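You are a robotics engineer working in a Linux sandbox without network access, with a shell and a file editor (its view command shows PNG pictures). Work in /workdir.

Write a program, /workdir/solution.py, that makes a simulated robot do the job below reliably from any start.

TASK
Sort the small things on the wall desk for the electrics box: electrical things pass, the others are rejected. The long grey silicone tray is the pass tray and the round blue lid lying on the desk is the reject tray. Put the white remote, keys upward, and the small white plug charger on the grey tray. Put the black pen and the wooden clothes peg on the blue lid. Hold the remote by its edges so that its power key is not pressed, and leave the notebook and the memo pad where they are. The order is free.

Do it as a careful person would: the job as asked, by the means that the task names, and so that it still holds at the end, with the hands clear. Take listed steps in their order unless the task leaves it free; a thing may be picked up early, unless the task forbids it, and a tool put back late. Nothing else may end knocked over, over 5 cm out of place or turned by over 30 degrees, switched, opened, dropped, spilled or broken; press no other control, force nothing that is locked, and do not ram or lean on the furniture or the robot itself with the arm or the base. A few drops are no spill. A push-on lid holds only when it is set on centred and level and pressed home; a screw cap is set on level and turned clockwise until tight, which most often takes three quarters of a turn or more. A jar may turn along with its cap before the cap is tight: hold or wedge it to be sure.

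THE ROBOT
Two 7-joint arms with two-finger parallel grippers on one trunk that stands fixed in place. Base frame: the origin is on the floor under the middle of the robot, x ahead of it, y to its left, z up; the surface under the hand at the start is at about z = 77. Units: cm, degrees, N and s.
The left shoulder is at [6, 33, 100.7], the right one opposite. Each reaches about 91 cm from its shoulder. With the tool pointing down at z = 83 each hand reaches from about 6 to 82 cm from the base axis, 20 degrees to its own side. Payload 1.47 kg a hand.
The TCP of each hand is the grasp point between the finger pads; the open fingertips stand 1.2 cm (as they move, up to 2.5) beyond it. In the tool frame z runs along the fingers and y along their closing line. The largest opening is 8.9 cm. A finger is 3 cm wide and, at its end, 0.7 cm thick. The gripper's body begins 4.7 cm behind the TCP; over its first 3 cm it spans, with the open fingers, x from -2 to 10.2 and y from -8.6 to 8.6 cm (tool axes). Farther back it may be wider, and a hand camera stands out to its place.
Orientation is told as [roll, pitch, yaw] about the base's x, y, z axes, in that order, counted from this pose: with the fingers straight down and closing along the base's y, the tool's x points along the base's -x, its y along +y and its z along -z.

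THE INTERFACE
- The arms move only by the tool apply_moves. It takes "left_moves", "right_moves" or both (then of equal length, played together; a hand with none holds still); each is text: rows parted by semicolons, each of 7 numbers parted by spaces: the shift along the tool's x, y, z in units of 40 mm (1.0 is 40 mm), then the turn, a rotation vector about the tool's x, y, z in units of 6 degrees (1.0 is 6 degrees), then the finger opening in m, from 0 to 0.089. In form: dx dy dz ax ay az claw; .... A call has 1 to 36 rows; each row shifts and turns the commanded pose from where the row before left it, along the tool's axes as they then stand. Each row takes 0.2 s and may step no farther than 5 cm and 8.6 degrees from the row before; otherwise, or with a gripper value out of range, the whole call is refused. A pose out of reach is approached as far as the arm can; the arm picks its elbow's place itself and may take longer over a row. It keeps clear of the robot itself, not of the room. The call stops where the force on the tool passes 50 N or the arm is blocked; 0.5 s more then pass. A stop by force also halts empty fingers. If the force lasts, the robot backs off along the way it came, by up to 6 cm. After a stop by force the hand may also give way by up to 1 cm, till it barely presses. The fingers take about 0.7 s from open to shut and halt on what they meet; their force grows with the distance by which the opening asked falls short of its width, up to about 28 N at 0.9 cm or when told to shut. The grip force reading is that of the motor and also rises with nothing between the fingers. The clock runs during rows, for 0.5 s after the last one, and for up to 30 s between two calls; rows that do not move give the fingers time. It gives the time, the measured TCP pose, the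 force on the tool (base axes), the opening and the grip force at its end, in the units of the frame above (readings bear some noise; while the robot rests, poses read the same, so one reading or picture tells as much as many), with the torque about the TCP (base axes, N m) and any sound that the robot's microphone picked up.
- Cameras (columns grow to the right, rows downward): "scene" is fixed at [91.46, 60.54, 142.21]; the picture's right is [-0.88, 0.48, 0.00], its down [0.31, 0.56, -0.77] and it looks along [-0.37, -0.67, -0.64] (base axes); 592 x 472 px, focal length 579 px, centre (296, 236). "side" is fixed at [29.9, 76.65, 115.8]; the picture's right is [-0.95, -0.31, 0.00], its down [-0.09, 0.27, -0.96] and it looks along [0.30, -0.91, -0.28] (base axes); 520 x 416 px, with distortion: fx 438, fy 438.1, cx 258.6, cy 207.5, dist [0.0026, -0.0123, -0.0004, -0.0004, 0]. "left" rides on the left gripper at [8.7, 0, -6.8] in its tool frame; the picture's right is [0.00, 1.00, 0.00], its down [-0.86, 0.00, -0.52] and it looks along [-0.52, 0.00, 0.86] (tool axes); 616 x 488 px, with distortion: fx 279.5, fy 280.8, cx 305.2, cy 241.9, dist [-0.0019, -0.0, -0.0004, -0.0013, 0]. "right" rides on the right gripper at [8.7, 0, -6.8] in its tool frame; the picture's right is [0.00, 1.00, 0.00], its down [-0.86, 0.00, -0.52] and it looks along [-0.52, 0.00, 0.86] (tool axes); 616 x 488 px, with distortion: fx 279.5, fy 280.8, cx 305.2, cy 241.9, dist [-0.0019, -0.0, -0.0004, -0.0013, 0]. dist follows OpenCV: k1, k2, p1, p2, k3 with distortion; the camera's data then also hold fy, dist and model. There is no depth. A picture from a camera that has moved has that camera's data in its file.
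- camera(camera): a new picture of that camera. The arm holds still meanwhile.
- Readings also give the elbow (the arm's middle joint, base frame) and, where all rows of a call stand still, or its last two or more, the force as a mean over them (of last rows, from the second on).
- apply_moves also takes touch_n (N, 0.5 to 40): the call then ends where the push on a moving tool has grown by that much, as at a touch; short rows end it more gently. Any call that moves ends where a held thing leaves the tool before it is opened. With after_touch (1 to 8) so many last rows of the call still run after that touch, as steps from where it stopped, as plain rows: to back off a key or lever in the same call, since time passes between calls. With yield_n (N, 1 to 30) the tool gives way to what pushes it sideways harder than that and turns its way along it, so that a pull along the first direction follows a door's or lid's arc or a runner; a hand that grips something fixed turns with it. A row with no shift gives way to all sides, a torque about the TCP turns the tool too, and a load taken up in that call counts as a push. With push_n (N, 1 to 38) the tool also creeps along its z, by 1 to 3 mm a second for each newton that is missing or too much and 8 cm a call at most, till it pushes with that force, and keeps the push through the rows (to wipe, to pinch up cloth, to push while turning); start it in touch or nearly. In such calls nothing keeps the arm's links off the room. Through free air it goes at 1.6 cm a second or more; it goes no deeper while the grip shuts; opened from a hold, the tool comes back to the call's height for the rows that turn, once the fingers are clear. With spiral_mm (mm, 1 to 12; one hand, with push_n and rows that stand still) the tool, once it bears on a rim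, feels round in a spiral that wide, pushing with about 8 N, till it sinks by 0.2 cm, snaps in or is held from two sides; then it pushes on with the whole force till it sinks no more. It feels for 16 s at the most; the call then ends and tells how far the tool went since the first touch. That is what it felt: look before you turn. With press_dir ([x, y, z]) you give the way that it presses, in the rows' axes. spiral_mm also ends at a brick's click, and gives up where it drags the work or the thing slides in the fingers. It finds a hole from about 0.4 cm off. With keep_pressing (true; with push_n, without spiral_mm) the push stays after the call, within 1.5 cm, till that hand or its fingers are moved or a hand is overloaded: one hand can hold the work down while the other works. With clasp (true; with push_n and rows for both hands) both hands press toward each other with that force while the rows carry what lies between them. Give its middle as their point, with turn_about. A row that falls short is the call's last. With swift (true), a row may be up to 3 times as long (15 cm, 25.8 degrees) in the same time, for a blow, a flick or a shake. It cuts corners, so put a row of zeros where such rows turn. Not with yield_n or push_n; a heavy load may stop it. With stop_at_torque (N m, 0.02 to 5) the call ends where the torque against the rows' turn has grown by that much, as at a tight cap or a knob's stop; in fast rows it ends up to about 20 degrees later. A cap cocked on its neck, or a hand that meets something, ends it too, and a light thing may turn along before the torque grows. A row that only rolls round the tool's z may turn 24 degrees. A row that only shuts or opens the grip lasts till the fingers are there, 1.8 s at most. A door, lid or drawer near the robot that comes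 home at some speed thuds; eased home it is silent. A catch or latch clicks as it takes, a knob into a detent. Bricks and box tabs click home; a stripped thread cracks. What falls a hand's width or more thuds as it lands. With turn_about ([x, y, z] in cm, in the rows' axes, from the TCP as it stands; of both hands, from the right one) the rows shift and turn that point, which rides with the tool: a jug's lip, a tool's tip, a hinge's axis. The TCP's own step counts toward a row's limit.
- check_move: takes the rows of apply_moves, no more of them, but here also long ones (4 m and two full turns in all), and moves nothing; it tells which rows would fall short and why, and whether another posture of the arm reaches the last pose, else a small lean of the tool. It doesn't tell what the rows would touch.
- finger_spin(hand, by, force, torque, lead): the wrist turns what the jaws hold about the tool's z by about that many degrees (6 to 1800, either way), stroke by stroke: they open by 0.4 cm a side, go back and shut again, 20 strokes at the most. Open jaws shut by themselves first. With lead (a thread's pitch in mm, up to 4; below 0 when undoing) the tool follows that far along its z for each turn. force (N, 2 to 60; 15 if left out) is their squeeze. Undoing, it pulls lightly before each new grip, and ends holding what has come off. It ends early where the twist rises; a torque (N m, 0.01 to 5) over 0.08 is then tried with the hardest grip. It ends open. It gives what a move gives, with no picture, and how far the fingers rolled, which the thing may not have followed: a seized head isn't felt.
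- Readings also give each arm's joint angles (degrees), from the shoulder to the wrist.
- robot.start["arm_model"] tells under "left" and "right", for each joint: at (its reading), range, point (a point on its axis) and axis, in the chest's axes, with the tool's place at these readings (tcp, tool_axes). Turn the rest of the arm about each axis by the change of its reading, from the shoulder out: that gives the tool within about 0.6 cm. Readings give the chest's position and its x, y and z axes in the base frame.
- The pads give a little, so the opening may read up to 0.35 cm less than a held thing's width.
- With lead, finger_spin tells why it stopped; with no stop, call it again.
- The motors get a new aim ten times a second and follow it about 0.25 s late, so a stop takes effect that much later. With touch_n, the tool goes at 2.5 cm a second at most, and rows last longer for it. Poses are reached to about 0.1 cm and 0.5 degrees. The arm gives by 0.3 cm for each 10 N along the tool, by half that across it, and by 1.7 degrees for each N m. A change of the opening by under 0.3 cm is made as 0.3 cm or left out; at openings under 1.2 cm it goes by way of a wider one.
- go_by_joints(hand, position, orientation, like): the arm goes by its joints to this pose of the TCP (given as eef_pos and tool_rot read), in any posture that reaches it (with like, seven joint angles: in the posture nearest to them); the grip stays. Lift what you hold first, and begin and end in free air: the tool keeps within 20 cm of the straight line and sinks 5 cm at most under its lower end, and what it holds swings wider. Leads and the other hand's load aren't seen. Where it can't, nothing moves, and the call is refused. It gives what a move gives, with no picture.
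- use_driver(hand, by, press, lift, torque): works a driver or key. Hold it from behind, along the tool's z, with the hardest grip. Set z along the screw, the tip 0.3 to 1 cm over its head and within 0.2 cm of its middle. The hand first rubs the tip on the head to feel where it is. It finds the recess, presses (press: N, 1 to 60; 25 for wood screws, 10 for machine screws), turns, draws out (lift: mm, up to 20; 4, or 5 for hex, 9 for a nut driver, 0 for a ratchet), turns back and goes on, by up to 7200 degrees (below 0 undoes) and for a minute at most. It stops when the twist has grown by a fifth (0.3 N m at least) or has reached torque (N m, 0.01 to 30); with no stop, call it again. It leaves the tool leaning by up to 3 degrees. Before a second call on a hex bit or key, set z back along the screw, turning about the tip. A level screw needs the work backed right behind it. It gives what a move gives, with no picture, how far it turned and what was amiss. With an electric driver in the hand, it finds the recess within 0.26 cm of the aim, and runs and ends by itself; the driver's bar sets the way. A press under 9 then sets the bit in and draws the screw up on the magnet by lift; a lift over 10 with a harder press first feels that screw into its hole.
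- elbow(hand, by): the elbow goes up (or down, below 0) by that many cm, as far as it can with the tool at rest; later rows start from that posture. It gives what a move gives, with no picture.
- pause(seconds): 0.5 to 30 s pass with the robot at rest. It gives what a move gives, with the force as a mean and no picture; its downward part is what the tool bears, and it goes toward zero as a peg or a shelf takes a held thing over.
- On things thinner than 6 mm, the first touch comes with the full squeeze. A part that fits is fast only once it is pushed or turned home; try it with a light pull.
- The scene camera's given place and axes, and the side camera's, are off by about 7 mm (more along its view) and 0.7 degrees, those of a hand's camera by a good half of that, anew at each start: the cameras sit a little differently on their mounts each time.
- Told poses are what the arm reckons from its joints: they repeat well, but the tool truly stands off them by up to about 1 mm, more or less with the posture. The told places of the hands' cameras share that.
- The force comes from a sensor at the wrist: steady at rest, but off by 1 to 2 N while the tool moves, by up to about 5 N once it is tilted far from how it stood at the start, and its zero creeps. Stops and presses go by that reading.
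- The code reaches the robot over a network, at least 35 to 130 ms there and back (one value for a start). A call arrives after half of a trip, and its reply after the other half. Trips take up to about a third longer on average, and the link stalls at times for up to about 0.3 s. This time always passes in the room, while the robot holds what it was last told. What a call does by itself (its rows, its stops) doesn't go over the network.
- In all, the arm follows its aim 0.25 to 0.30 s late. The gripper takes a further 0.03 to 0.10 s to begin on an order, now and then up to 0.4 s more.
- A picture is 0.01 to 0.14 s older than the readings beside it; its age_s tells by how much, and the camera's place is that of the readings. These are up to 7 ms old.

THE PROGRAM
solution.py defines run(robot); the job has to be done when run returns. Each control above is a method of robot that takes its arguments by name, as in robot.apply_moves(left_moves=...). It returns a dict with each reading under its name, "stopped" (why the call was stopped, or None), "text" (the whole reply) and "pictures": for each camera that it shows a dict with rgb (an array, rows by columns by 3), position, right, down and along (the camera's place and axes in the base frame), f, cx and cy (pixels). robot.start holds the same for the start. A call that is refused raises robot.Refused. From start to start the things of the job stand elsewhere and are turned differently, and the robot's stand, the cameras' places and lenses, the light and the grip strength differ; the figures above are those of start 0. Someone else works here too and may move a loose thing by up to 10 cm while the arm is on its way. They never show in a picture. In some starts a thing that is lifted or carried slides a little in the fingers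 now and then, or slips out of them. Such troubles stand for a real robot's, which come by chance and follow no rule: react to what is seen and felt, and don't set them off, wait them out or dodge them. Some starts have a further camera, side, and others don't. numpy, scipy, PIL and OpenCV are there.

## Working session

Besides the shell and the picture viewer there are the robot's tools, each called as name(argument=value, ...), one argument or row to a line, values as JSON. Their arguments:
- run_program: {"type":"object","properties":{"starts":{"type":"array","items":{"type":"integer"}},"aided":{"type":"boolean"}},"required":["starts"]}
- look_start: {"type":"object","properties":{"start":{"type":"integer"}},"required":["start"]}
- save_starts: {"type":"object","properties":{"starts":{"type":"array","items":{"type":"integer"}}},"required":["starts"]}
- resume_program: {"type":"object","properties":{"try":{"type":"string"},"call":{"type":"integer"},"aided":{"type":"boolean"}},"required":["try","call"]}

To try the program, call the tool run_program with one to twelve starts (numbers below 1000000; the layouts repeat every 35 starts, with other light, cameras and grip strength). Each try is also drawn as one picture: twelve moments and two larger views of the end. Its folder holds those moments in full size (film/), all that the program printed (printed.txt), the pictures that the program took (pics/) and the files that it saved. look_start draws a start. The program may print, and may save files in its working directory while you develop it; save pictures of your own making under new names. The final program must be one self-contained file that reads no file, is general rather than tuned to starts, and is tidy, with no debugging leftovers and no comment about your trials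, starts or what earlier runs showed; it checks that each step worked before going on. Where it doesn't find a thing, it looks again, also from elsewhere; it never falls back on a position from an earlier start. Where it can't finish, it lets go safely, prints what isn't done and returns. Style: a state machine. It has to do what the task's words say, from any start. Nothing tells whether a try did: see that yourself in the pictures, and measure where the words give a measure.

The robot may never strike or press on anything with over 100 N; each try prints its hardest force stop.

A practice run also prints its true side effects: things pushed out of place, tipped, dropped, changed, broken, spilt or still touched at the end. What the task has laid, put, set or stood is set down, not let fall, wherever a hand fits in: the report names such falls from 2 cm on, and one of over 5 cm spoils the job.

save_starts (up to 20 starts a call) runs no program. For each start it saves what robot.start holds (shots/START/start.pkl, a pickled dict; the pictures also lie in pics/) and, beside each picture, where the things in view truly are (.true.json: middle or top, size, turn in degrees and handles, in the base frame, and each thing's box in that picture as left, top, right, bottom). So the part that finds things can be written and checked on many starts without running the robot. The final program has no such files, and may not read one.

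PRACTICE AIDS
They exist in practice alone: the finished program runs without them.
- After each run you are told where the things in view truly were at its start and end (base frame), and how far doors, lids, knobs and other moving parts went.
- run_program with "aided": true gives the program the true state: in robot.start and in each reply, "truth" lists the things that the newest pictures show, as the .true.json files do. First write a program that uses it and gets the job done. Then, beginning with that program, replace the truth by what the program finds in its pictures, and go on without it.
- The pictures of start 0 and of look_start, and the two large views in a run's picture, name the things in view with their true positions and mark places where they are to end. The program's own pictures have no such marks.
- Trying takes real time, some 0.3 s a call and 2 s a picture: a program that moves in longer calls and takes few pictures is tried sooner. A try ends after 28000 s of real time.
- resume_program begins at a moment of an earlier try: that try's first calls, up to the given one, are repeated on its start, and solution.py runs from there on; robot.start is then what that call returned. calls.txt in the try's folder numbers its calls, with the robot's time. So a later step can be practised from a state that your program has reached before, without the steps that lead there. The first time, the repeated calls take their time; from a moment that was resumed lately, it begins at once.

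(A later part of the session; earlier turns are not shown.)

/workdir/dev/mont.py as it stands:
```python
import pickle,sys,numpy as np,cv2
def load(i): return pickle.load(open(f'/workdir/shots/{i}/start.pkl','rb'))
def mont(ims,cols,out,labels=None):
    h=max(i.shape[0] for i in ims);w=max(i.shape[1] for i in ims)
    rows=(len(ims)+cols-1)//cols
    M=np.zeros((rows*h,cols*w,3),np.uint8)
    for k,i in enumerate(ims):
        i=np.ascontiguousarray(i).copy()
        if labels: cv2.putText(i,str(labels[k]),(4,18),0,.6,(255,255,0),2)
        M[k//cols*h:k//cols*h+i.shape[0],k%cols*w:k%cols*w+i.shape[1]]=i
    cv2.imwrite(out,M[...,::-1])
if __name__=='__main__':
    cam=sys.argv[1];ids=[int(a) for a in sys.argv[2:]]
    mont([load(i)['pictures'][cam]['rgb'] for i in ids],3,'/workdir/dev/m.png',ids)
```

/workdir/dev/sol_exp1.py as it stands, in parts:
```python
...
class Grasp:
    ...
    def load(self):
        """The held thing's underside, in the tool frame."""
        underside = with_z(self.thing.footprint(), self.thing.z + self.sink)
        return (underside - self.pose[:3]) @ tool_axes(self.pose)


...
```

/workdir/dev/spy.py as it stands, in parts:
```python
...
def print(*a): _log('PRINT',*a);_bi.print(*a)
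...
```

run_program(
  starts=[51,52,53,54,70,71,72,73,74,75],
  aided=true,
)

```text
start 51: the program ran to its end; ended at 193 s after 83 calls; force stops 0; side effects: none; picture: runs/019_start51/film.png
truly, at the start (base frame, cm): air conditioner remote middle [64.8, 6.6, 79.1], turned -45.0 degrees; silicone iron rest middle [51.6, -14.8, 77.6], turned 45.0 degrees; pen middle [72.2, 6.3, 78.7], turned -55.0 degrees; blue tub lid middle [78.1, -14.5, 77.5], turned -45.0 degrees; clothes peg middle [68.8, -28.3, 77.5], turned -48.0 degrees; plug charger middle [87.5, 26.1, 78.2], turned 114.0 degrees; power key middle [64.5, 6.2, 80.2], slid to -0.0 (shut 0.0, open 0.2); memo pad middle [64.8, -5.4, 78.6], turned -69.0 degrees; notebook middle [68.5, 2.9, 77.6], turned -51.0 degrees; peg jaw middle [69.7, -28.1, 77.5], turned to -0.0 degrees (shut 0.0, open 15.0)
truly, at the end (base frame, cm): air conditioner remote middle [49.8, -12.6, 78.5], turned -136.0 degrees; silicone iron rest middle [51.6, -14.8, 77.6], turned 45.0 degrees; pen middle [77.7, -14.8, 78.4], turned -61.0 degrees; blue tub lid middle [78.1, -14.5, 77.5], turned -45.0 degrees; clothes peg middle [76.3, -12.1, 78.4], turned 30.0 degrees; plug charger middle [58.4, -21.4, 78.8], turned 134.0 degrees; power key middle [49.4, -12.2, 79.6], slid to -0.0 (shut 0.0, open 0.2); memo pad middle [64.8, -5.4, 78.6], turned -69.0 degrees; notebook middle [68.5, 2.9, 77.6], turned -51.0 degrees; peg jaw middle [76.4, -11.2, 78.4], turned to -0.0 degrees (shut 0.0, open 15.0); right desk drawer middle [69.8, 2.9, 68.0], slid to 0.0 (shut 0.0, open 28.0)
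truly, parts that move: power key slides from 0 (shut) to 2 (open) mm: -0 at the start, -0 to -0 on the way, -0 at the end; peg jaw turns from 0 (shut) to 15 (open) degrees: -0 at the start, -0 to -0 on the way, -0 at the end; right desk drawer slides from 0 (shut) to 280 (open) mm: 0 at the start, 0 to 0 on the way, 0 at the end

start 52: the program ran to its end; ended at 179 s after 82 calls; force stops 0; side effects: none; picture: runs/019_start52/film.png
truly, at the start (base frame, cm): air conditioner remote middle [57.9, 13.8, 79.1], turned -45.0 degrees; silicone iron rest middle [44.7, -7.6, 77.6], turned 45.0 degrees; pen middle [65.3, 13.5, 78.7], turned -55.0 degrees; blue tub lid middle [71.2, -7.3, 77.5], turned -45.0 degrees; clothes peg middle [68.4, -19.9, 77.5], turned -31.0 degrees; plug charger middle [85.8, 23.9, 78.2], turned 142.0 degrees; memo pad middle [57.9, 1.8, 78.6], turned -69.0 degrees; power key middle [57.6, 13.5, 80.2], slid to -0.0 (shut 0.0, open 0.2); peg jaw middle [69.2, -19.5, 77.5], turned to -0.0 degrees (shut 0.0, open 15.0); notebook middle [61.6, 10.1, 77.6], turned -51.0 degrees
truly, at the end (base frame, cm): air conditioner remote middle [42.5, -5.2, 78.5], turned -134.0 degrees; silicone iron rest middle [44.7, -7.6, 77.6], turned 45.0 degrees; pen middle [71.2, -7.9, 78.4], turned -60.0 degrees; blue tub lid middle [71.4, -7.4, 77.5], turned -45.0 degrees; clothes peg middle [70.1, -4.5, 78.4], turned 19.0 degrees; plug charger middle [51.9, -13.1, 78.8], turned 46.0 degrees; power key middle [42.1, -4.9, 79.6], slid to -0.0 (shut 0.0, open 0.2); memo pad middle [57.9, 1.8, 78.6], turned -69.0 degrees; notebook middle [61.6, 10.1, 77.6], turned -51.0 degrees; peg jaw middle [70.3, -3.7, 78.4], turned to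 -0.0 degrees (shut 0.0, open 15.0); right desk drawer middle [62.7, 10.0, 68.0], slid to 0.0 (shut 0.0, open 28.0)
truly, parts that move: power key slides from 0 (shut) to 2 (open) mm: -0 at the start, -0 to -0 on the way, -0 at the end; peg jaw turns from 0 (shut) to 15 (open) degrees: -0 at the start, -0 to -0 on the way, -0 at the end; right desk drawer slides from 0 (shut) to 280 (open) mm: 0 at the start, 0 to 0 on the way, 0 at the end; left desk drawer slides from 0 (shut) to 280 (open) mm: 0 at the start, 0 to 0 on the way, 0 at the end
Trouble in GRASP: the remote is not where it was

start 53: the program ran to its end; ended at 172 s after 75 calls; force stops 0; side effects: none; picture: runs/019_start53/film.png
truly, at the start (base frame, cm): air conditioner remote middle [57.1, 18.6, 79.1], turned -45.0 degrees; silicone iron rest middle [43.8, -2.8, 77.6], turned 45.0 degrees; pen middle [64.4, 18.3, 78.7], turned -55.0 degrees; blue tub lid middle [70.4, -2.5, 77.5], turned -45.0 degrees; clothes peg middle [63.9, -22.2, 77.5], turned -74.0 degrees; plug charger middle [82.3, 41.2, 78.2], turned -19.0 degrees; power key middle [56.7, 18.2, 80.2], slid to -0.0 (shut 0.0, open 0.2); memo pad middle [57.1, 6.6, 78.6], turned -69.0 degrees; notebook middle [60.7, 14.9, 77.6], turned -51.0 degrees; peg jaw middle [64.8, -22.5, 77.5], turned to -0.0 degrees (shut 0.0, open 15.0); right desk drawer middle [62.7, 10.0, 68.0], slid to 0.0 (shut 0.0, open 28.0)
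truly, at the end (base frame, cm): air conditioner remote middle [41.6, -0.3, 78.5], turned -134.0 degrees; silicone iron rest middle [43.8, -2.8, 77.6], turned 45.0 degrees; pen middle [70.0, -2.3, 78.4], turned -120.0 degrees; blue tub lid middle [70.4, -2.5, 77.5], turned -45.0 degrees; clothes peg middle [72.2, 0.0, 78.4], turned -30.0 degrees; plug charger middle [50.8, -8.3, 78.8], turned 46.0 degrees; power key middle [41.3, 0.1, 79.6], slid to -0.0 (shut 0.0, open 0.2); memo pad middle [57.1, 6.6, 78.6], turned -69.0 degrees; notebook middle [60.7, 14.9, 77.6], turned -51.0 degrees; right desk drawer middle [62.7, 10.0, 68.0], slid to 0.0 (shut 0.0, open 28.0); peg jaw middle [73.0, 0.4, 78.4], turned to -0.0 degrees (shut 0.0, open 15.0)
truly, parts that move: power key slides from 0 (shut) to 2 (open) mm: -0 at the start, -0 to -0 on the way, -0 at the end; peg jaw turns from 0 (shut) to 15 (open) degrees: -0 at the start, -0 to -0 on the way, -0 at the end; right desk drawer slides from 0 (shut) to 280 (open) mm: 0 at the start, 0 to 0 on the way, 0 at the end; left desk drawer slides from 0 (shut) to 280 (open) mm: 0 at the start, 0 to 0 on the way, 0 at the end

start 54: the program ran to its end; ended at 263 s after 131 calls; force stops 0; side effects: iron rest was pushed out of place; memo pad was pushed out of place; picture: runs/019_start54/film.png
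truly, at the start (base frame, cm): air conditioner remote middle [58.5, 10.1, 79.1], turned -45.0 degrees; silicone iron rest middle [45.3, -11.4, 77.6], turned 45.0 degrees; pen middle [65.9, 9.8, 78.7], turned -55.0 degrees; blue tub lid middle [71.8, -11.0, 77.5], turned -45.0 degrees; clothes peg middle [63.3, -20.2, 77.5], turned 47.0 degrees; plug charger middle [75.6, 21.3, 78.2], turned -84.0 degrees; power key middle [58.2, 9.7, 80.2], slid to -0.0 (shut 0.0, open 0.2); peg jaw middle [63.1, -19.4, 77.5], turned to -0.0 degrees (shut 0.0, open 15.0); memo pad middle [58.5, -2.0, 78.6], turned -69.0 degrees; notebook middle [62.2, 6.4, 77.6], turned -51.0 degrees; right desk drawer middle [59.2, 6.5, 68.0], slid to 0.0 (shut 0.0, open 28.0)
truly, at the end (base frame, cm): air conditioner remote middle [34.6, -11.3, 78.5], turned 178.0 degrees; silicone iron rest middle [37.3, -14.1, 77.6], turned 14.0 degrees; pen middle [71.3, -11.1, 78.4], turned -70.0 degrees; blue tub lid middle [71.8, -10.8, 77.5], turned -45.0 degrees; clothes peg middle [70.5, -8.0, 78.4], turned 20.0 degrees; plug charger middle [39.8, -22.5, 78.8], turned -166.0 degrees; power key middle [34.6, -10.8, 79.6], slid to -0.0 (shut 0.0, open 0.2); memo pad middle [43.2, -15.1, 78.5], turned -91.0 degrees; notebook middle [59.8, 3.5, 77.6], turned -51.0 degrees; peg jaw middle [70.7, -7.2, 78.4], turned to -0.0 degrees (shut 0.0, open 15.0)
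truly, parts that move: power key slides from 0 (shut) to 2 (open) mm: -0 at the start, -0 to -0 on the way, -0 at the end; peg jaw turns from 0 (shut) to 15 (open) degrees: -0 at the start, -0 to -0 on the way, -0 at the end; right desk drawer slides from 0 (shut) to 280 (open) mm: 0 at the start, 0 to 0 on the way, 0 at the end; left desk drawer slides from 0 (shut) to 280 (open) mm: 0 at the start, 0 to 0 on the way, 0 at the end
Trouble in GRASP: the peg is not where it was
Trouble in CARRY: the left hand was stopped in row 4 (left hand): the held thing left the tool
Trouble in GRASP: the fingers did not come down beside the charger
Trouble in GRASP: the fingers did not come down beside the charger

start 70: the program ran to its end; ended at 171 s after 74 calls; force stops 0; side effects: none; picture: runs/019_start70/film.png
truly, at the start (base frame, cm): air conditioner remote middle [57.6, 11.0, 79.1], turned -45.0 degrees; silicone iron rest middle [44.4, -10.4, 77.6], turned 45.0 degrees; pen middle [65.0, 10.7, 78.7], turned -55.0 degrees; blue tub lid middle [70.9, -10.1, 77.5], turned -45.0 degrees; clothes peg middle [78.0, -16.0, 77.5], turned 47.0 degrees; plug charger middle [83.9, 18.8, 78.2], turned 126.0 degrees; power key middle [57.3, 10.6, 80.2], slid to -0.0 (shut 0.0, open 0.2); memo pad middle [57.6, -1.0, 78.6], turned -69.0 degrees; notebook middle [61.3, 7.3, 77.6], turned -51.0 degrees; peg jaw middle [77.8, -15.2, 77.5], turned to -0.0 degrees (shut 0.0, open 15.0); right desk drawer middle [62.7, 2.9, 68.0], slid to 0.0 (shut 0.0, open 28.0)
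truly, at the end (base frame, cm): air conditioner remote middle [42.3, -8.4, 78.5], turned -135.0 degrees; silicone iron rest middle [44.4, -10.4, 77.6], turned 45.0 degrees; pen middle [70.7, -10.5, 78.4], turned -60.0 degrees; blue tub lid middle [70.9, -10.1, 77.5], turned -45.0 degrees; clothes peg middle [69.7, -7.7, 78.4], turned 30.0 degrees; plug charger middle [52.9, -17.1, 78.8], turned 45.0 degrees; power key middle [41.9, -8.0, 79.6], slid to -0.0 (shut 0.0, open 0.2); memo pad middle [57.6, -1.0, 78.6], turned -69.0 degrees; notebook middle [61.3, 7.3, 77.6], turned -51.0 degrees; peg jaw middle [69.8, -6.8, 78.4], turned to -0.0 degrees (shut 0.0, open 15.0); right desk drawer middle [62.7, 2.9, 68.0], slid to 0.0 (shut 0.0, open 28.0)
truly, parts that move: power key slides from 0 (shut) to 2 (open) mm: -0 at the start, -0 to -0 on the way, -0 at the end; peg jaw turns from 0 (shut) to 15 (open) degrees: -0 at the start, -0 to -0 on the way, -0 at the end; right desk drawer slides from 0 (shut) to 280 (open) mm: 0 at the start, 0 to 0 on the way, 0 at the end; left desk drawer slides from 0 (shut) to 280 (open) mm: 0 at the start, 0 to 0 on the way, 0 at the end

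start 71: the program ran to its end; ended at 171 s after 76 calls; force stops 0; side effects: none; picture: runs/019_start71/film.png
truly, at the start (base frame, cm): air conditioner remote middle [67.0, 8.8, 79.1], turned -45.0 degrees; silicone iron rest middle [53.8, -12.6, 77.6], turned 45.0 degrees; pen middle [74.4, 8.5, 78.7], turned -55.0 degrees; blue tub lid middle [80.3, -12.3, 77.5], turned -45.0 degrees; clothes peg middle [69.3, -23.0, 77.5], turned -124.0 degrees; plug charger middle [79.1, 27.3, 78.2], turned -166.0 degrees; power key middle [66.7, 8.4, 80.2], slid to -0.0 (shut 0.0, open 0.2); peg jaw middle [69.6, -23.8, 77.5], turned to -0.0 degrees (shut 0.0, open 15.0); memo pad middle [67.0, -3.2, 78.6], turned -69.0 degrees; notebook middle [70.7, 5.1, 77.6], turned -51.0 degrees
truly, at the end (base frame, cm): air conditioner remote middle [51.5, -10.6, 78.5], turned -135.0 degrees; silicone iron rest middle [53.8, -12.6, 77.6], turned 45.0 degrees; pen middle [79.9, -12.8, 78.4], turned -51.0 degrees; blue tub lid middle [80.5, -12.4, 77.5], turned -45.0 degrees; clothes peg middle [77.9, -9.5, 78.4], turned -140.0 degrees; plug charger middle [60.7, -19.6, 78.8], turned 135.0 degrees; power key middle [51.2, -10.2, 79.6], slid to -0.0 (shut 0.0, open 0.2); memo pad middle [67.0, -3.2, 78.6], turned -69.0 degrees; notebook middle [70.7, 5.1, 77.6], turned -51.0 degrees; peg jaw middle [78.0, -10.4, 78.4], turned to -0.0 degrees (shut 0.0, open 15.0); right desk drawer middle [66.3, -0.6, 68.0], slid to 0.0 (shut 0.0, open 28.0)
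truly, parts that move: power key slides from 0 (shut) to 2 (open) mm: -0 at the start, -0 to -0 on the way, -0 at the end; peg jaw turns from 0 (shut) to 15 (open) degrees: -0 at the start, -0 to -0 on the way, -0 at the end; right desk drawer slides from 0 (shut) to 280 (open) mm: 0 at the start, 0 to 0 on the way, 0 at the end; left desk drawer slides from 0 (shut) to 280 (open) mm: 0 at the start, 0 to 0 on the way, 0 at the end

start 72: the program ran to its end; ended at 174 s after 80 calls; force stops 0; side effects: none; picture: runs/019_start72/film.png
truly, at the start (base frame, cm): air conditioner remote middle [57.6, 11.0, 79.1], turned -45.0 degrees; silicone iron rest middle [44.4, -10.5, 77.6], turned 45.0 degrees; pen middle [65.0, 10.7, 78.7], turned -55.0 degrees; blue tub lid middle [70.9, -10.1, 77.5], turned -45.0 degrees; clothes peg middle [63.3, -24.7, 77.5], turned 21.0 degrees; plug charger middle [86.2, 22.0, 78.2], turned 6.0 degrees; power key middle [57.3, 10.6, 80.2], slid to -0.0 (shut 0.0, open 0.2); notebook middle [61.3, 7.3, 77.6], turned -51.0 degrees; memo pad middle [57.6, -1.1, 78.6], turned -69.0 degrees; peg jaw middle [63.5, -23.9, 77.5], turned to -0.0 degrees (shut 0.0, open 15.0); right desk drawer middle [62.7, 2.9, 68.0], slid to 0.0 (shut 0.0, open 28.0)
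truly, at the end (base frame, cm): air conditioner remote middle [42.2, -8.0, 78.5], turned -135.0 degrees; silicone iron rest middle [44.4, -10.5, 77.6], turned 45.0 degrees; pen middle [70.6, -10.5, 78.4], turned -61.0 degrees; blue tub lid middle [71.0, -10.2, 77.5], turned -45.0 degrees; clothes peg middle [69.4, -7.7, 78.4], turned 30.0 degrees; plug charger middle [50.3, -17.0, 78.8], turned -134.0 degrees; power key middle [41.9, -7.6, 79.6], slid to -0.0 (shut 0.0, open 0.2); memo pad middle [57.6, -1.1, 78.6], turned -69.0 degrees; notebook middle [61.3, 7.3, 77.6], turned -51.0 degrees; peg jaw middle [69.5, -6.8, 78.4], turned to -0.0 degrees (shut 0.0, open 15.0); right desk drawer middle [62.7, 2.9, 68.0], slid to 0.0 (shut 0.0, open 28.0)
truly, parts that move: power key slides from 0 (shut) to 2 (open) mm: -0 at the start, -0 to -0 on the way, -0 at the end; peg jaw turns from 0 (shut) to 15 (open) degrees: -0 at the start, -0 to -0 on the way, -0 at the end; right desk drawer slides from 0 (shut) to 280 (open) mm: 0 at the start, 0 to 0 on the way, 0 at the end; left desk drawer slides from 0 (shut) to 280 (open) mm: 0 at the start, 0 to 0 on the way, 0 at the end
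Trouble in GRASP: the peg is not where it was

start 73: the program ran to its end; ended at 185 s after 87 calls; force stops 0; side effects: none; picture: runs/019_start73/film.png
truly, at the start (base frame, cm): air conditioner remote middle [57.4, 11.2, 79.1], turned -45.0 degrees; silicone iron rest middle [44.2, -10.2, 77.6], turned 45.0 degrees; pen middle [64.8, 10.9, 78.7], turned -55.0 degrees; blue tub lid middle [70.7, -9.9, 77.5], turned -45.0 degrees; clothes peg middle [63.8, -27.2, 77.5], turned -129.0 degrees; plug charger middle [83.7, 37.9, 78.2], turned -168.0 degrees; power key middle [57.1, 10.8, 80.2], slid to -0.0 (shut 0.0, open 0.2); notebook middle [61.1, 7.5, 77.6], turned -51.0 degrees; memo pad middle [57.4, -0.8, 78.6], turned -69.0 degrees; peg jaw middle [64.1, -28.0, 77.5], turned to -0.0 degrees (shut 0.0, open 15.0); right desk drawer middle [62.7, 2.9, 68.0], slid to 0.0 (shut 0.0, open 28.0)
truly, at the end (base frame, cm): air conditioner remote middle [41.8, -8.0, 78.5], turned -133.0 degrees; silicone iron rest middle [44.2, -10.2, 77.6], turned 45.0 degrees; pen middle [70.3, -10.3, 78.4], turned -61.0 degrees; blue tub lid middle [70.7, -9.8, 77.5], turned -45.0 degrees; clothes peg middle [68.9, -6.7, 78.4], turned -150.0 degrees; plug charger middle [51.5, -15.7, 78.8], turned 47.0 degrees; power key middle [41.4, -7.7, 79.6], slid to -0.0 (shut 0.0, open 0.2); memo pad middle [57.4, -0.8, 78.6], turned -69.0 degrees; notebook middle [61.1, 7.5, 77.6], turned -51.0 degrees; peg jaw middle [68.9, -7.6, 78.4], turned to -0.0 degrees (shut 0.0, open 15.0); right desk drawer middle [62.7, 2.9, 68.0], slid to 0.0 (shut 0.0, open 28.0)
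truly, parts that move: power key slides from 0 (shut) to 2 (open) mm: -0 at the start, -0 to -0 on the way, -0 at the end; peg jaw turns from 0 (shut) to 15 (open) degrees: -0 at the start, -0 to -0 on the way, -0 at the end; right desk drawer slides from 0 (shut) to 280 (open) mm: 0 at the start, 0 to 0 on the way, 0 at the end; left desk drawer slides from 0 (shut) to 280 (open) mm: 0 at the start, 0 to 0 on the way, 0 at the end
Trouble in CARRY: the left hand was stopped in row 15 (left hand): the held thing left the tool

start 74: the program ran to its end; ended at 162 s after 72 calls; force stops 0; side effects: none; picture: runs/019_start74/film.png
truly, at the start (base frame, cm): air conditioner remote middle [57.8, 10.8, 79.1], turned -45.0 degrees; silicone iron rest middle [44.6, -10.7, 77.6], turned 45.0 degrees; pen middle [65.2, 10.5, 78.7], turned -55.0 degrees; blue tub lid middle [71.1, -10.3, 77.5], turned -45.0 degrees; clothes peg middle [64.2, -30.4, 77.5], turned 18.0 degrees; plug charger middle [92.5, 25.6, 78.2], turned 107.0 degrees; power key middle [57.5, 10.4, 80.2], slid to -0.0 (shut 0.0, open 0.2); notebook middle [61.5, 7.1, 77.6], turned -51.0 degrees; memo pad middle [57.8, -1.2, 78.6], turned -69.0 degrees; peg jaw middle [64.4, -29.6, 77.5], turned to -0.0 degrees (shut 0.0, open 15.0); right desk drawer middle [62.7, 2.9, 68.0], slid to 0.0 (shut 0.0, open 28.0)
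truly, at the end (base frame, cm): air conditioner remote middle [42.3, -8.1, 78.5], turned -135.0 degrees; silicone iron rest middle [44.6, -10.7, 77.6], turned 45.0 degrees; pen middle [70.8, -10.7, 78.4], turned -51.0 degrees; blue tub lid middle [71.1, -10.3, 77.5], turned -45.0 degrees; clothes peg middle [69.1, -7.8, 78.4], turned 40.0 degrees; plug charger middle [98.1, 22.9, 78.2], turned 108.0 degrees; wet wipes tub middle [108.1, 34.1, 83.8], turned -38.0 degrees; notebook middle [61.5, 7.1, 77.6], turned -51.0 degrees; left desk drawer middle [103.3, 43.6, 68.0], slid to 0.0 (shut 0.0, open 28.0); peg jaw middle [69.0, -6.9, 78.4], turned to -0.0 degrees (shut 0.0, open 15.0); power key middle [41.9, -7.8, 79.6], slid to -0.0 (shut 0.0, open 0.2); right desk drawer middle [62.7, 2.9, 68.0], slid to 0.0 (shut 0.0, open 28.0); memo pad middle [57.8, -1.2, 78.6], turned -69.0 degrees
truly, parts that move: power key slides from 0 (shut) to 2 (open) mm: -0 at the start, -0 to -0 on the way, -0 at the end; peg jaw turns from 0 (shut) to 15 (open) degrees: -0 at the start, -0 to -0 on the way, -0 at the end; right desk drawer slides from 0 (shut) to 280 (open) mm: 0 at the start, 0 to 0 on the way, 0 at the end; left desk drawer slides from 0 (shut) to 280 (open) mm: 0 at the start, 0 to 0 on the way, 0 at the end
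Not done: the charger is not on the tray.

start 75: the program ran to its end; ended at 172 s after 77 calls; force stops 0; side effects: none; picture: runs/019_start75/film.png
truly, at the start (base frame, cm): air conditioner remote middle [65.5, 14.3, 79.1], turned -45.0 degrees; silicone iron rest middle [52.3, -7.1, 77.6], turned 45.0 degrees; pen middle [72.8, 14.0, 78.7], turned -55.0 degrees; blue tub lid middle [78.8, -6.8, 77.5], turned -45.0 degrees; clothes peg middle [63.1, -27.4, 77.5], turned -139.0 degrees; plug charger middle [81.7, 40.5, 78.2], turned 80.0 degrees; power key middle [65.1, 14.0, 80.2], slid to -0.0 (shut 0.0, open 0.2); notebook middle [69.2, 10.6, 77.6], turned -51.0 degrees; peg jaw middle [63.3, -28.3, 77.5], turned to -0.0 degrees (shut 0.0, open 15.0); memo pad middle [65.5, 2.3, 78.6], turned -69.0 degrees; right desk drawer middle [66.2, 6.5, 68.0], slid to 0.0 (shut 0.0, open 28.0)
truly, at the end (base frame, cm): air conditioner remote middle [50.2, -4.7, 78.5], turned -135.0 degrees; silicone iron rest middle [52.3, -7.1, 77.6], turned 45.0 degrees; pen middle [78.3, -7.2, 78.4], turned -50.0 degrees; blue tub lid middle [78.8, -6.8, 77.5], turned -45.0 degrees; clothes peg middle [76.4, -3.8, 78.4], turned -139.0 degrees; plug charger middle [58.3, -13.9, 78.8], turned 46.0 degrees; power key middle [49.9, -4.3, 79.6], slid to -0.0 (shut 0.0, open 0.2); memo pad middle [65.5, 2.3, 78.6], turned -69.0 degrees; notebook middle [69.2, 10.6, 77.6], turned -51.0 degrees; peg jaw middle [76.5, -4.7, 78.4], turned to -0.0 degrees (shut 0.0, open 15.0); right desk drawer middle [66.2, 6.5, 68.0], slid to 0.0 (shut 0.0, open 28.0)
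truly, parts that move: power key slides from 0 (shut) to 2 (open) mm: -0 at the start, -0 to -0 on the way, -0 at the end; peg jaw turns from 0 (shut) to 15 (open) degrees: -0 at the start, -0 to -0 on the way, -0 at the end; right desk drawer slides from 0 (shut) to 280 (open) mm: 0 at the start, 0 to 0 on the way, 0 at the end; left desk drawer slides from 0 (shut) to 280 (open) mm: 0 at the start, 0 to 0 on the way, 0 at the end
```

```bash
cd /workdir; sed -n '/held thing left/,$p' runs/019_start54/dbg.txt | cut -c1-215 | sed 's/ q \[.*\] e \[[^]]*\]//' | head -70; grep -B12 "held thing left the tool;" runs/019_start54/dbg.txt | cut -c1-200| sed 's/ q \[.*\] e \[[^]]*\]//'
```

```text
   . 51 107.6 left 4 [58.56, 10.15, 83.66] [0.0, 0.0, -134.0] F [0.2, 0.2, 0.2] gap 3.81 STOP stopped in row 4 (left hand): the held thing left the tool; the commande
PRINT Trouble in CARRY: the left hand was stopped in row 4 (left hand): the held thing left the tool
RECOVER
   . 52 108.6 left 2 [58.54, 10.17, 85.71] [0.0, 0.0, -134.0] F [0.3, 0.3, 0.2] gap 3.81 
   . 53 110.2 left 4 [58.54, 10.16, 85.71] [0.0, 0.0, -134.0] F [0.3, 0.4, 0.2] gap 6.8 
   . 54 111.2 left 2 [58.6, 10.12, 87.06] [0.1, 0.0, -134.0] F [0.2, 0.2, 0.4] gap 6.8 
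  look 55 left memo=(-0.1 0.2 1) remote(0.1 0.1 1) | sought | cpu 0.4
SURVEY
CHOOSE
  plan remote  right [58.4, 10.2, 80.6, 46.7, 0.0, 0.0] open 6.8 w 4.8 foot 78.2 cost 1.5 spot [43.3, -9.1, 77.6, 315.5] cpu 0.3
APPROACH
   . 56 116.5 left 19 [27.99, 41.0, 105.72] [-0.4, 0.0, -180.0] F [0.4, 0.0, 0.2] gap 8.87 
   . 57 121.9 right 22 [58.4, 10.2, 86.53] [-0.2, 0.2, -133.5] F [-0.2, -0.3, 0.2] gap 6.8 
  look 58 right memo=(-0.1 0.2 1) remote(0.1 0.1 0) | sought | cpu 0.3
  plan remote  right [58.4, 10.3, 80.6, 46.2, 0.0, 0.0] open 6.8 w 4.8 foot 78.2 cost 0.0 spot [43.3, -9.1, 77.6, 315.5] cpu 0.2
GRASP
   . 59 124.1 right 5 [58.4, 10.29, 83.24] [0.4, -0.2, -133.5] F [-0.1, -0.3, -0.6] gap 6.8 
  look 60 right remote(0.1 0.1 0) | sought | cpu 0.2
   . 61 129.4 right 36 [58.46, 10.23, 80.11] [-0.1, -0.1, -133.8] F [0.0, -0.5, 0.7] gap 6.8 STOP stopped in row 23 (right hand): the force on the tool changed by as mu
   . 62 130.2 right 1 [58.48, 10.24, 80.64] [-0.2, -0.1, -133.8] F [-0.1, -0.3, -0.4] gap 6.8 
   . 63 132.0 right 4 [58.48, 10.23, 80.64] [-0.2, 0.0, -133.8] F [-0.3, -0.6, 0.6] gap 4.79 
CARRY
   . 64 133.3 right 4 [58.41, 10.24, 83.55] [-0.2, -0.1, -133.8] F [0.1, -0.5, -0.9] gap 4.79 
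   . 65 139.2 right 26 [43.28, -9.06, 83.48] [-0.2, 0.0, 135.8] F [-0.1, -0.4, -1.1] gap 4.79 
  look 66 right  | sought | cpu 0.2
PLACE
   . 67 140.5 right 2 [43.32, -9.18, 83.55] [-0.2, 0.0, 135.3] F [0.2, 0.0, -0.9] gap 4.79 
   . 68 145.5 right 36 [43.25, -9.11, 80.04] [0.1, 0.0, 135.3] F [-0.3, -0.7, -0.2] gap 4.79 STOP stopped in row 22 (right hand): the force on the tool changed by as 
   . 69 147.1 right 4 [43.25, -9.11, 80.04] [0.1, 0.0, 135.3] F [0.0, -0.2, 0.0] gap 6.83 
   . 70 148.7 right 5 [43.23, -9.07, 86.13] [0.1, 0.0, 135.3] F [-0.1, -0.1, 0.0] gap 6.83 
  look 71 right remote(0.2 -0.1 -1) | sought | cpu 0.3
SURVEY
CHOOSE
  plan charger  left [75.4, 22.6, 79.7, -83.8, 10.0, 0.0] open 4.7 w 3.6 foot 77.0 cost 2.7 spot [51.8, -17.5, 77.6, 585.5] cpu 0.7
APPROACH
   . 72 153.1 right 14 [28.12, -31.03, 105.7] [0.3, 0.0, -179.9] F [-0.2, -0.1, -0.3] gap 8.87 
   . 73 158.4 left 21 [75.29, 23.55, 85.63] [0.1, 10.3, 96.2] F [-0.1, 0.0, -0.1] gap 4.69 
   . 74 161.8 left 14 [49.57, 12.63, 100.61] [-0.4, -0.1, 155.0] F [0.2, 0.2, 0.0] gap 8.87 
   . 75 162.7 left elbow [49.55, 12.64, 100.6] [-0.4, -0.1, 155.0] F [0.1, 0.2, 0.2] gap 8.87 left hand out of reach, approached as far as the arm can: row 1 
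   . 76 165.6 left go_by_joints [49.53, 12.66, 100.56] [-0.5, -0.1, 155.0] F [0.1, 0.0, 0.1] gap 8.87 
   . 77 169.4 left 14 [75.32, 23.54, 85.67] [0.2, 10.0, 96.3] F [0.1, 0.2, 0.2] gap 4.73 
  look 78 left charger(0.0 -0.0 1) | sought | cpu 0.2
  plan charger  left [75.5, 22.3, 79.7, -82.8, 10.0, 0.0] open 4.7 w 3.6 foot 77.0 cost 1.2 spot [51.8, -17.5, 77.6, 585.5] cpu 0.3
GRASP
   . 79 171.4 left 4 [75.4, 22.85, 82.83] [-0.1, 10.2, 97.1] F [0.0, 0.2, 0.1] gap 4.73 
  look 80 left charger=(0.0 -0.0 1) | sought | cpu 0.1
   . 81 176.0 left 25 [75.47, 22.25, 79.58] [-0.1, 10.2, 97.1] F [0.4, 0.2, 0.6] gap 4.73 STOP stopped in row 19 (left hand): the force on the tool changed by as much a
   . 82 176.8 left 1 [75.54, 22.34, 79.75] [0.0, 9.7, 97.2] F [0.3, 0.8, -0.2] gap 4.73 
   . 83 178.4 left 4 [75.52, 22.3, 79.85] [0.0, 9.8, 97.2] F [0.0, 0.3, 0.1] gap 3.64 
CARRY
   . 84 180.0 left 5 [75.49, 22.3, 82.86] [0.0, 9.8, 97.2] F [0.0, 0.0, -0.6] gap 3.37 
   . 85 187.4 left 34 [52.08, -17.42, 83.03] [0.2, 10.2, 45.7] F [-0.1, 0.5, -0.3] gap 3.37 
  look 86 left  | sought | cpu 0.2
PLACE
   . 87 188.6 left 2 [52.03, -17.43, 83.07] [0.2, 10.2, 45.7] F [0.1, 0.2, -0.5] gap 3.37 
   . 88 190.3 left 36 [52.04, -17.39, 82.05] [-0.5, 9.4, 45.4] F [1.2, 0.7, 0.8] gap 3.33 STOP stopped in row 5 (left hand): the force on the tool changed by as much as 
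   . 89 191.9 left 4 [51.95, -17.31, 82.03] [-0.4, 9.4, 45.4] F [0.1, 0.3, 0.0] gap 4.69 
   . 90 193.4 left 5 [52.46, -16.71, 87.02] [-0.4, 9.4, 45.5] F [0.3, 0.3, 0.1] gap 4.69 
  look 91 left charger(0.2 -0.1 4 tilt9) | sought | cpu 0.5
SURVEY
CHOOSE
CHECK
SURVEY
   . 92 198.8 left 19 [64.85, -7.01, 100.43] [0.5, 30.0, 150.1] F [-0.1, 0.1, -0.1] gap 8.87 
  look 93 left lid(0.0 -0.1 0) pen(-0.0 -0.0 1) peg(-0.2 -0.2 -0) | sought charger remote tray | cpu 0.5
   . 94 202.2 left 11 [42.68, -8.53, 101.63] [-0.3, 19.9, 134.8] F [0.1, 0.3, 0.1] gap 8.87 
  look 95 left lid=(0.0 -0.1 0) tray MOVED(9.7)(0.3 0.1 0) notebook MOVED(3.8)(-0.2 0.1 -0) remote MOVED(10.7)(0.0 -0.1 -1) charger(-0.2 -0.2 0 tilt9) pen=(-0.0 -0.0 1) peg=(-0.2 -0.2 -0) | sought | cpu 0.5
CHOOSE
  plan charger  right [51.8, -17.3, 79.5, 46.4, 0.0, 0.0] open 6.0 w 3.6 foot 77.0 cost 1.5 spot [40.9, -22.2, 77.6, 554.5] cpu 0.7
APPROACH
APPROACH
   . 43 91.8 right 26 [28.17, -31.06, 105.91] [0.3, -0.3, -179.6] F [-0.1, -0.2, 0.0] gap 8.87 
   . 44 96.4 left 19 [58.43, 10.0, 86.67] [-0.1, 0.0, -134.5] F [0.3, 0.3, 0.4] gap 6.8 
  look 45 left memo=(-0.1 0.2 1) remote(0.1 -0.0 1) | sought | cpu 0.3
  plan remote  left [58.6, 10.2, 80.6, 45.8, 0.0, 0.0] open 6.8 w 4.8 foot 78.2 cost 0.0 spot [43.3, -9.1, 77.6, 315.5] cpu 0.2
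GRASP
   . 46 98.6 left 5 [58.61, 10.22, 83.21] [0.4, 0.0, -134.0] F [0.2, 0.3, 0.3] gap 6.8 
  look 47 left remote(0.1 0.2 -1) | sought | cpu 0.2
   . 48 103.8 left 36 [58.61, 10.14, 80.14] [0.0, 0.0, -134.5] F [0.4, 0.0, 0.7] gap 6.8 STOP stopped in row 22 (left hand): the force on the tool chan
   . 49 104.5 left 1 [58.58, 10.14, 80.66] [0.0, 0.0, -134.0] F [0.2, 0.4, 0.0] gap 6.8 
   . 50 106.3 left 4 [58.58, 10.14, 80.65] [0.0, -0.1, -134.0] F [0.4, 0.2, 0.0] gap 4.79 
CARRY
   . 51 107.6 left 4 [58.56, 10.15, 83.66] [0.0, 0.0, -134.0] F [0.2, 0.2, 0.2] gap 3.81 STOP stopped in row 4 (left hand): the held thing left the too
```

View /workdir/runs/019_start54/film.png

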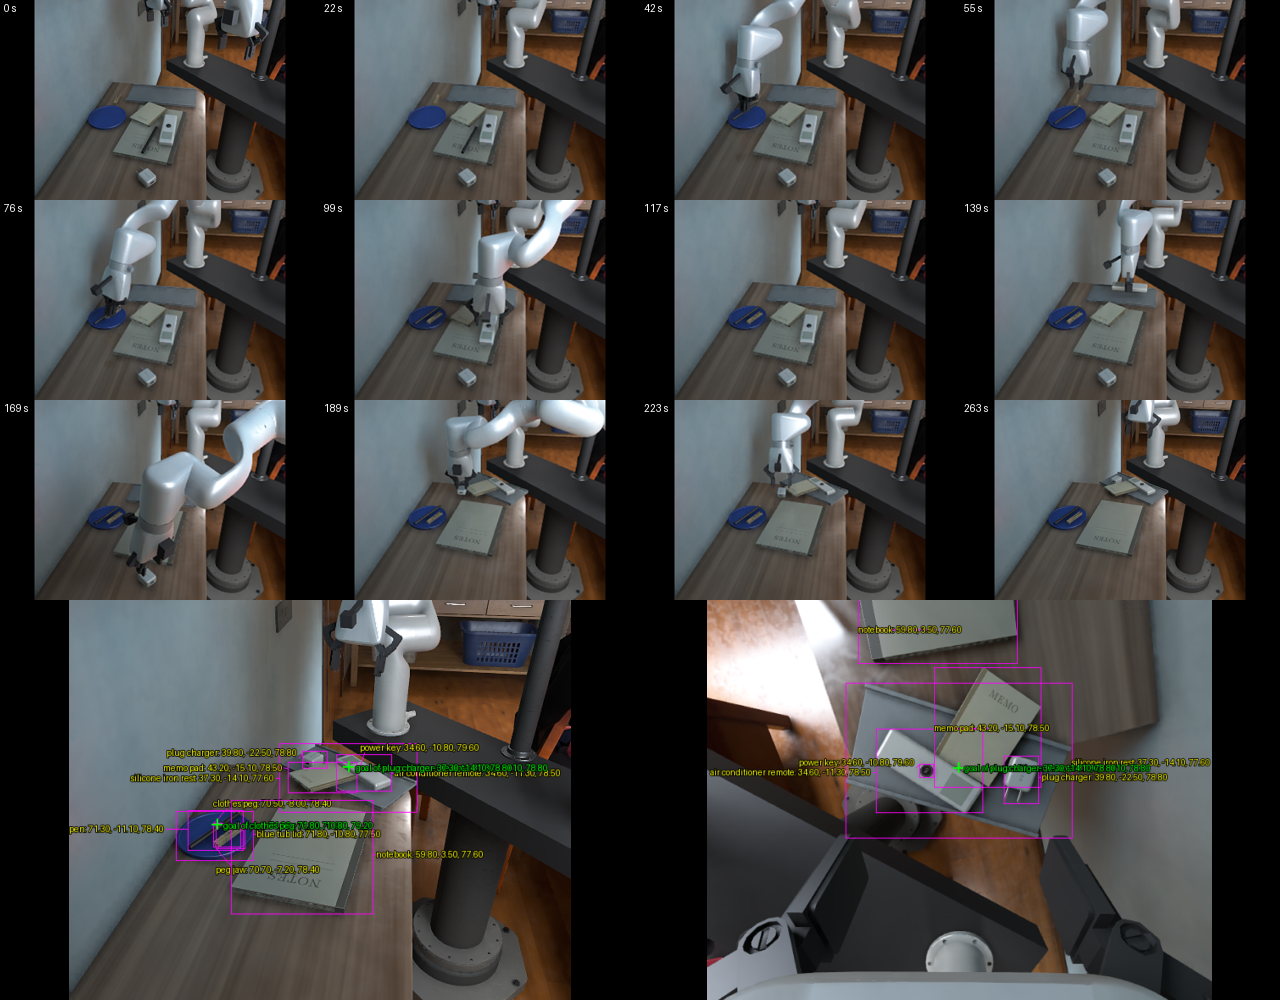

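```bash
cd /workdir/dev; cat lk.py | head -30; python lk.py 019_start54 80 86 91; python - <<'E'
import pickle
L=pickle.load(open('/workdir/runs/019_start54/log.pkl','rb'))
for i in range(80,92):
    n,k,r=L[i]
    print(i,n,r.get('left_eef_pos'),r.get('left_finger_gap'),r.get('left_grip_force'),r.get('left_contact_force'),r.get('left_wrist_torque'),[(t['name'][:8],t['centre'],t.get('tilt'),t['foot_top_z']) for t in r.get('truth',[]) if 'charger' in t['name']], [l for l in r['text'].split('\n') if 'sound' in l or 'heard' in l])
E
```

```text
"""lk.py run idx... : montage of the pictures of these calls"""
import sys,pickle,cv2,numpy as np;sys.path.insert(0,'/workdir/dev')
from mont import mont
ims=[];lab=[];L=None
for a in sys.argv[1:]:
    if not a.isdigit(): L=pickle.load(open(f'/workdir/runs/{a}/log.pkl','rb'));run=a;continue
    n,k,r=L[int(a)]
    for c,p in r['pictures'].items():
        if c in('left','right') and (n!='camera' or c==k['camera']): ims.append(p['rgb']);lab.append(f'{run} {a} {c}')
mont(ims,min(len(ims),3 if len(ims)>4 else 2),'/workdir/dev/m.png',lab)
80 camera None None None None None [('plug cha', [75.6, 21.3, 78.2], 0, [77.0, 79.4])] []
81 apply_moves [75.47, 22.25, 79.58] 4.73 0.0 [0.4, 0.2, 0.6] [-0.02, 0.05, -0.01] [('plug cha', [75.6, 21.3, 78.2], 0, [77.0, 79.4])] []
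82 apply_moves [75.54, 22.34, 79.75] 4.73 0.1 [0.3, 0.8, -0.2] [-0.09, 0.02, -0.01] [('plug cha', [75.6, 21.3, 78.2], 0, [77.0, 79.4])] []
83 apply_moves [75.52, 22.3, 79.85] 3.64 27.6 [0.0, 0.3, 0.1] [-0.03, 0.01, -0.01] [('plug cha', [75.6, 21.3, 78.2], 0, [77.0, 79.4])] []
84 apply_moves [75.49, 22.3, 82.86] 3.37 27.4 [0.0, 0.0, -0.6] [-0.01, 0.01, -0.01] [('plug cha', [75.6, 21.2, 79.1], 0, [77.9, 80.4])] []
85 apply_moves [52.08, -17.42, 83.03] 3.37 27.8 [-0.1, 0.5, -0.3] [-0.06, -0.01, 0.0] [('plug cha', [51.3, -18.2, 79.3], 0, [78.1, 80.5])] []
86 camera None None None None None [('plug cha', [51.3, -18.2, 79.3], 0, [78.1, 80.5])] []
87 apply_moves [52.03, -17.43, 83.07] 3.37 27.7 [0.1, 0.2, -0.5] [-0.04, 0.02, 0.0] [('plug cha', [51.2, -18.2, 79.3], 0, [78.1, 80.5])] []
88 apply_moves [52.04, -17.39, 82.05] 3.33 27.5 [1.2, 0.7, 0.8] [-0.01, -0.06, 0.0] [('plug cha', [51.2, -18.2, 78.6], 7, [77.0, 80.1])] []
89 apply_moves [51.95, -17.31, 82.03] 4.69 0.1 [0.1, 0.3, 0.0] [-0.05, 0.02, 0.0] [('plug cha', [51.2, -18.2, 78.6], 9, [77.0, 80.3])] []
90 apply_moves [52.46, -16.71, 87.02] 4.69 0.0 [0.3, 0.3, 0.1] [-0.05, 0.05, -0.01] [('plug cha', [51.2, -18.2, 78.6], 9, [77.0, 80.3])] []
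91 camera None None None None None [('plug cha', [51.2, -18.2, 78.6], 9, [77.0, 80.3])] []
```

View /workdir/dev/m.png

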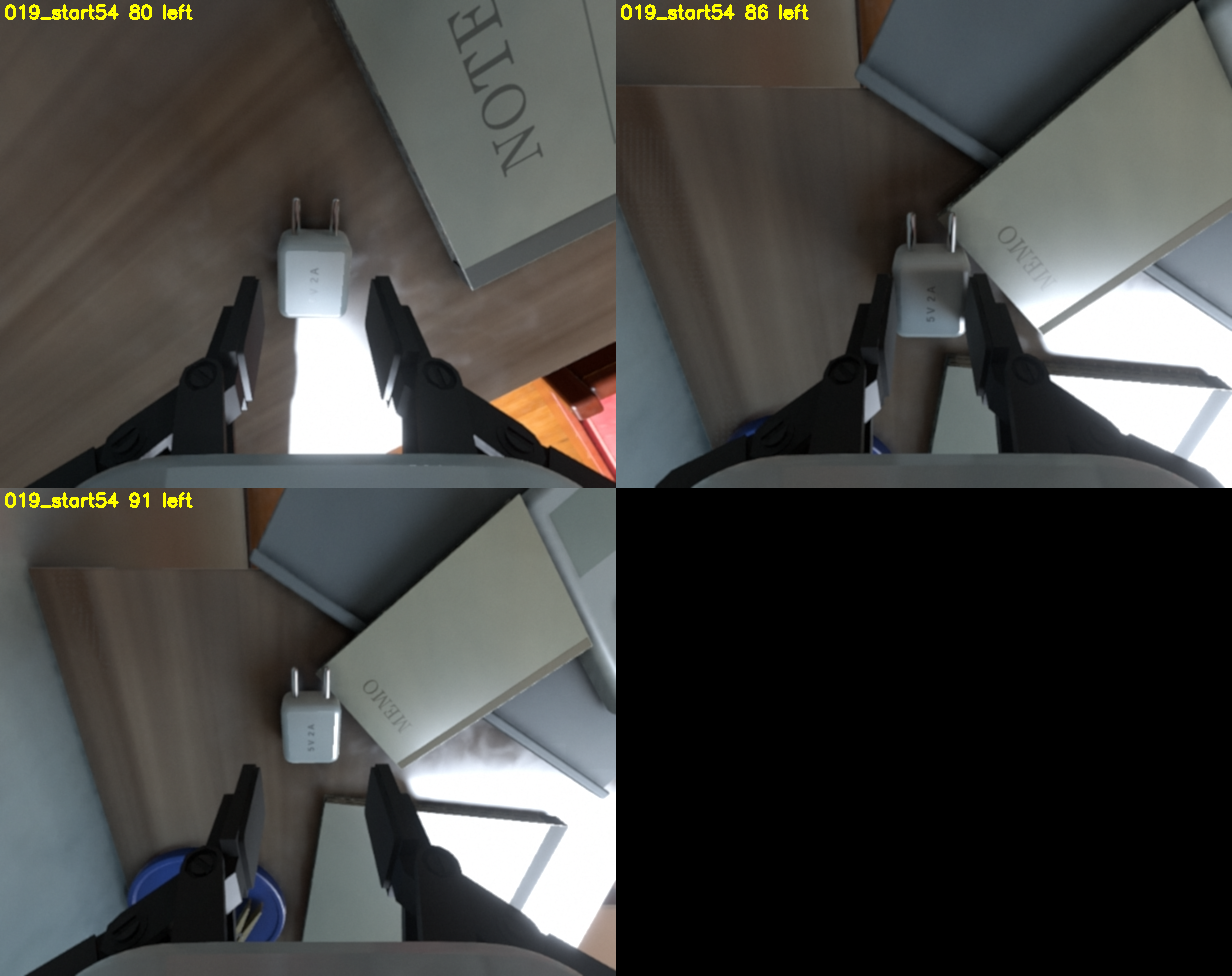

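```bash
cd /workdir/dev; cat > slides.py <<'E'
import sys,glob,pickle,numpy as np
N=('pen','clothes peg','plug charger','air conditioner remote');tot=0
for d in sorted(glob.glob('/workdir/runs/'+(sys.argv[1] if len(sys.argv)>1 else '*'))):
    try: L=pickle.load(open(d+'/log.pkl','rb'))
    except Exception: continue
    ref={}
    for i,(n,k,r) in enumerate(L):
        if n!='apply_moves': continue
        h='left' if 'left_moves' in k else 'right';p=np.array(r[h+'_eef_pos']);T={t['name']:t for t in r.get('truth',[]) or [] if t['name'] in N}
        if r[h+'_grip_force']>12 and r[h+'_finger_gap']>.5:
            if not T: continue
            if h not in ref:
                nm=min(T,key=lambda n:np.linalg.norm(T[n]['centre']-p));t=T[nm];tot+=1
                ref[h]=dict(n=nm,i=i,dz=p[2]-t['foot_top_z'][0],dc=p[2]-t['centre'][2],dr=np.linalg.norm((p-t['centre'])[:2]),g=r[h+'_finger_gap'],rows=[])
            elif ref[h]['n'] in T:
                R=ref[h];t=T[R['n']]
                R['rows'].append((i,p[2]-t['foot_top_z'][0]-R['dz'],p[2]-t['centre'][2]-R['dc'],np.linalg.norm((p-t['centre'])[:2])-R['dr'],t['tilt'] if R['n']!='pen' else 0,r[h+'_finger_gap']-R['g']))
        elif h in ref:
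            R=ref.pop(h);a=np.array(R['rows']).reshape(-1,6)
            if len(a) and (np.abs(a[:,1]).max()>.5 or np.abs(a[:,3]).max()>.7): print(d[-12:],R['n'][-8:],R['i'],' | '.join('%d low %.1f mid %.1f r %.1f tilt %d gap %.2f'%tuple(x) for x in a[:3]))
print(tot)
E
python slides.py
```

```text
/007_start11 r remote 37 38 low 0.0 mid 0.0 r 0.0 tilt 0 gap 0.00 | 40 low 0.5 mid 0.5 r 0.0 tilt 0 gap 0.00 | 42 low 0.6 mid 0.6 r 0.0 tilt 0 gap 0.00
s/009_start4 r remote 46 47 low -0.1 mid 0.0 r -0.0 tilt 0 gap 0.00 | 48 low 1.9 mid 2.0 r 1.7 tilt 0 gap -3.08 | 49 low 1.9 mid 2.0 r 1.8 tilt 0 gap -3.08
/010_start11 r remote 43 44 low 0.0 mid 0.0 r -0.0 tilt 0 gap 0.00 | 45 low 0.9 mid 0.8 r -0.0 tilt 1 gap 0.00 | 47 low 0.8 mid 0.7 r 0.0 tilt 1 gap 0.00
/011_start16 r remote 44 45 low 0.0 mid -0.1 r -0.0 tilt 0 gap 0.00 | 46 low 1.8 mid 1.2 r -0.1 tilt 4 gap 0.00 | 48 low 1.8 mid 1.2 r -0.1 tilt 4 gap 0.00
/012_start36  charger 148 149 low 0.0 mid 0.0 r -0.0 tilt 0 gap 0.00 | 150 low 2.4 mid 1.8 r -0.0 tilt 12 gap 0.00 | 152 low 2.4 mid 1.8 r 0.0 tilt 12 gap 0.00
/013_start39 r remote 93 94 low -0.0 mid -0.0 r 0.1 tilt 11 gap 0.00 | 95 low -0.0 mid -0.0 r 0.1 tilt 12 gap 0.00 | 97 low -0.1 mid 0.0 r 0.1 tilt 11 gap 0.00
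/017_start76 r remote 54 55 low 0.3 mid 0.3 r 0.0 tilt 0 gap 0.00 | 56 low 0.8 mid 0.7 r 0.0 tilt 1 gap 0.00 | 58 low 0.7 mid 0.7 r -0.0 tilt 1 gap 0.00
/018_start49 r remote 48 49 low 0.0 mid 0.0 r -0.0 tilt 0 gap 0.00 | 50 low 0.8 mid 0.6 r -0.0 tilt 1 gap 0.00 | 52 low 0.8 mid 0.7 r -0.0 tilt 1 gap 0.00
/018_start77  charger 61 62 low 0.0 mid 0.0 r -0.0 tilt 0 gap 0.00 | 63 low 0.7 mid 0.4 r -0.0 tilt 5 gap 0.00 | 64 low 0.6 mid 0.4 r -0.0 tilt 5 gap 0.00
/019_start53 r remote 47 48 low 0.0 mid 0.0 r 0.0 tilt 0 gap 0.00 | 49 low 0.6 mid 0.5 r -0.0 tilt 1 gap 0.00 | 51 low 0.5 mid 0.5 r 0.0 tilt 0 gap 0.00
/019_start54  charger 83 84 low 2.1 mid 2.1 r 0.1 tilt 0 gap -0.27 | 85 low 2.1 mid 2.1 r 0.1 tilt 0 gap -0.27 | 87 low 2.1 mid 2.1 r 0.1 tilt 0 gap -0.27
/019_start71 r remote 48 49 low 0.0 mid 0.1 r -0.0 tilt 0 gap 0.00 | 50 low 0.7 mid 0.7 r -0.1 tilt 1 gap 0.00 | 52 low 0.7 mid 0.6 r -0.1 tilt 1 gap 0.00
/019_start71  charger 63 64 low -0.0 mid -0.0 r -0.0 tilt 0 gap 0.00 | 65 low 1.0 mid 0.7 r -0.1 tilt 6 gap 0.00 | 66 low 1.0 mid 0.6 r -0.1 tilt 6 gap 0.00
337
```

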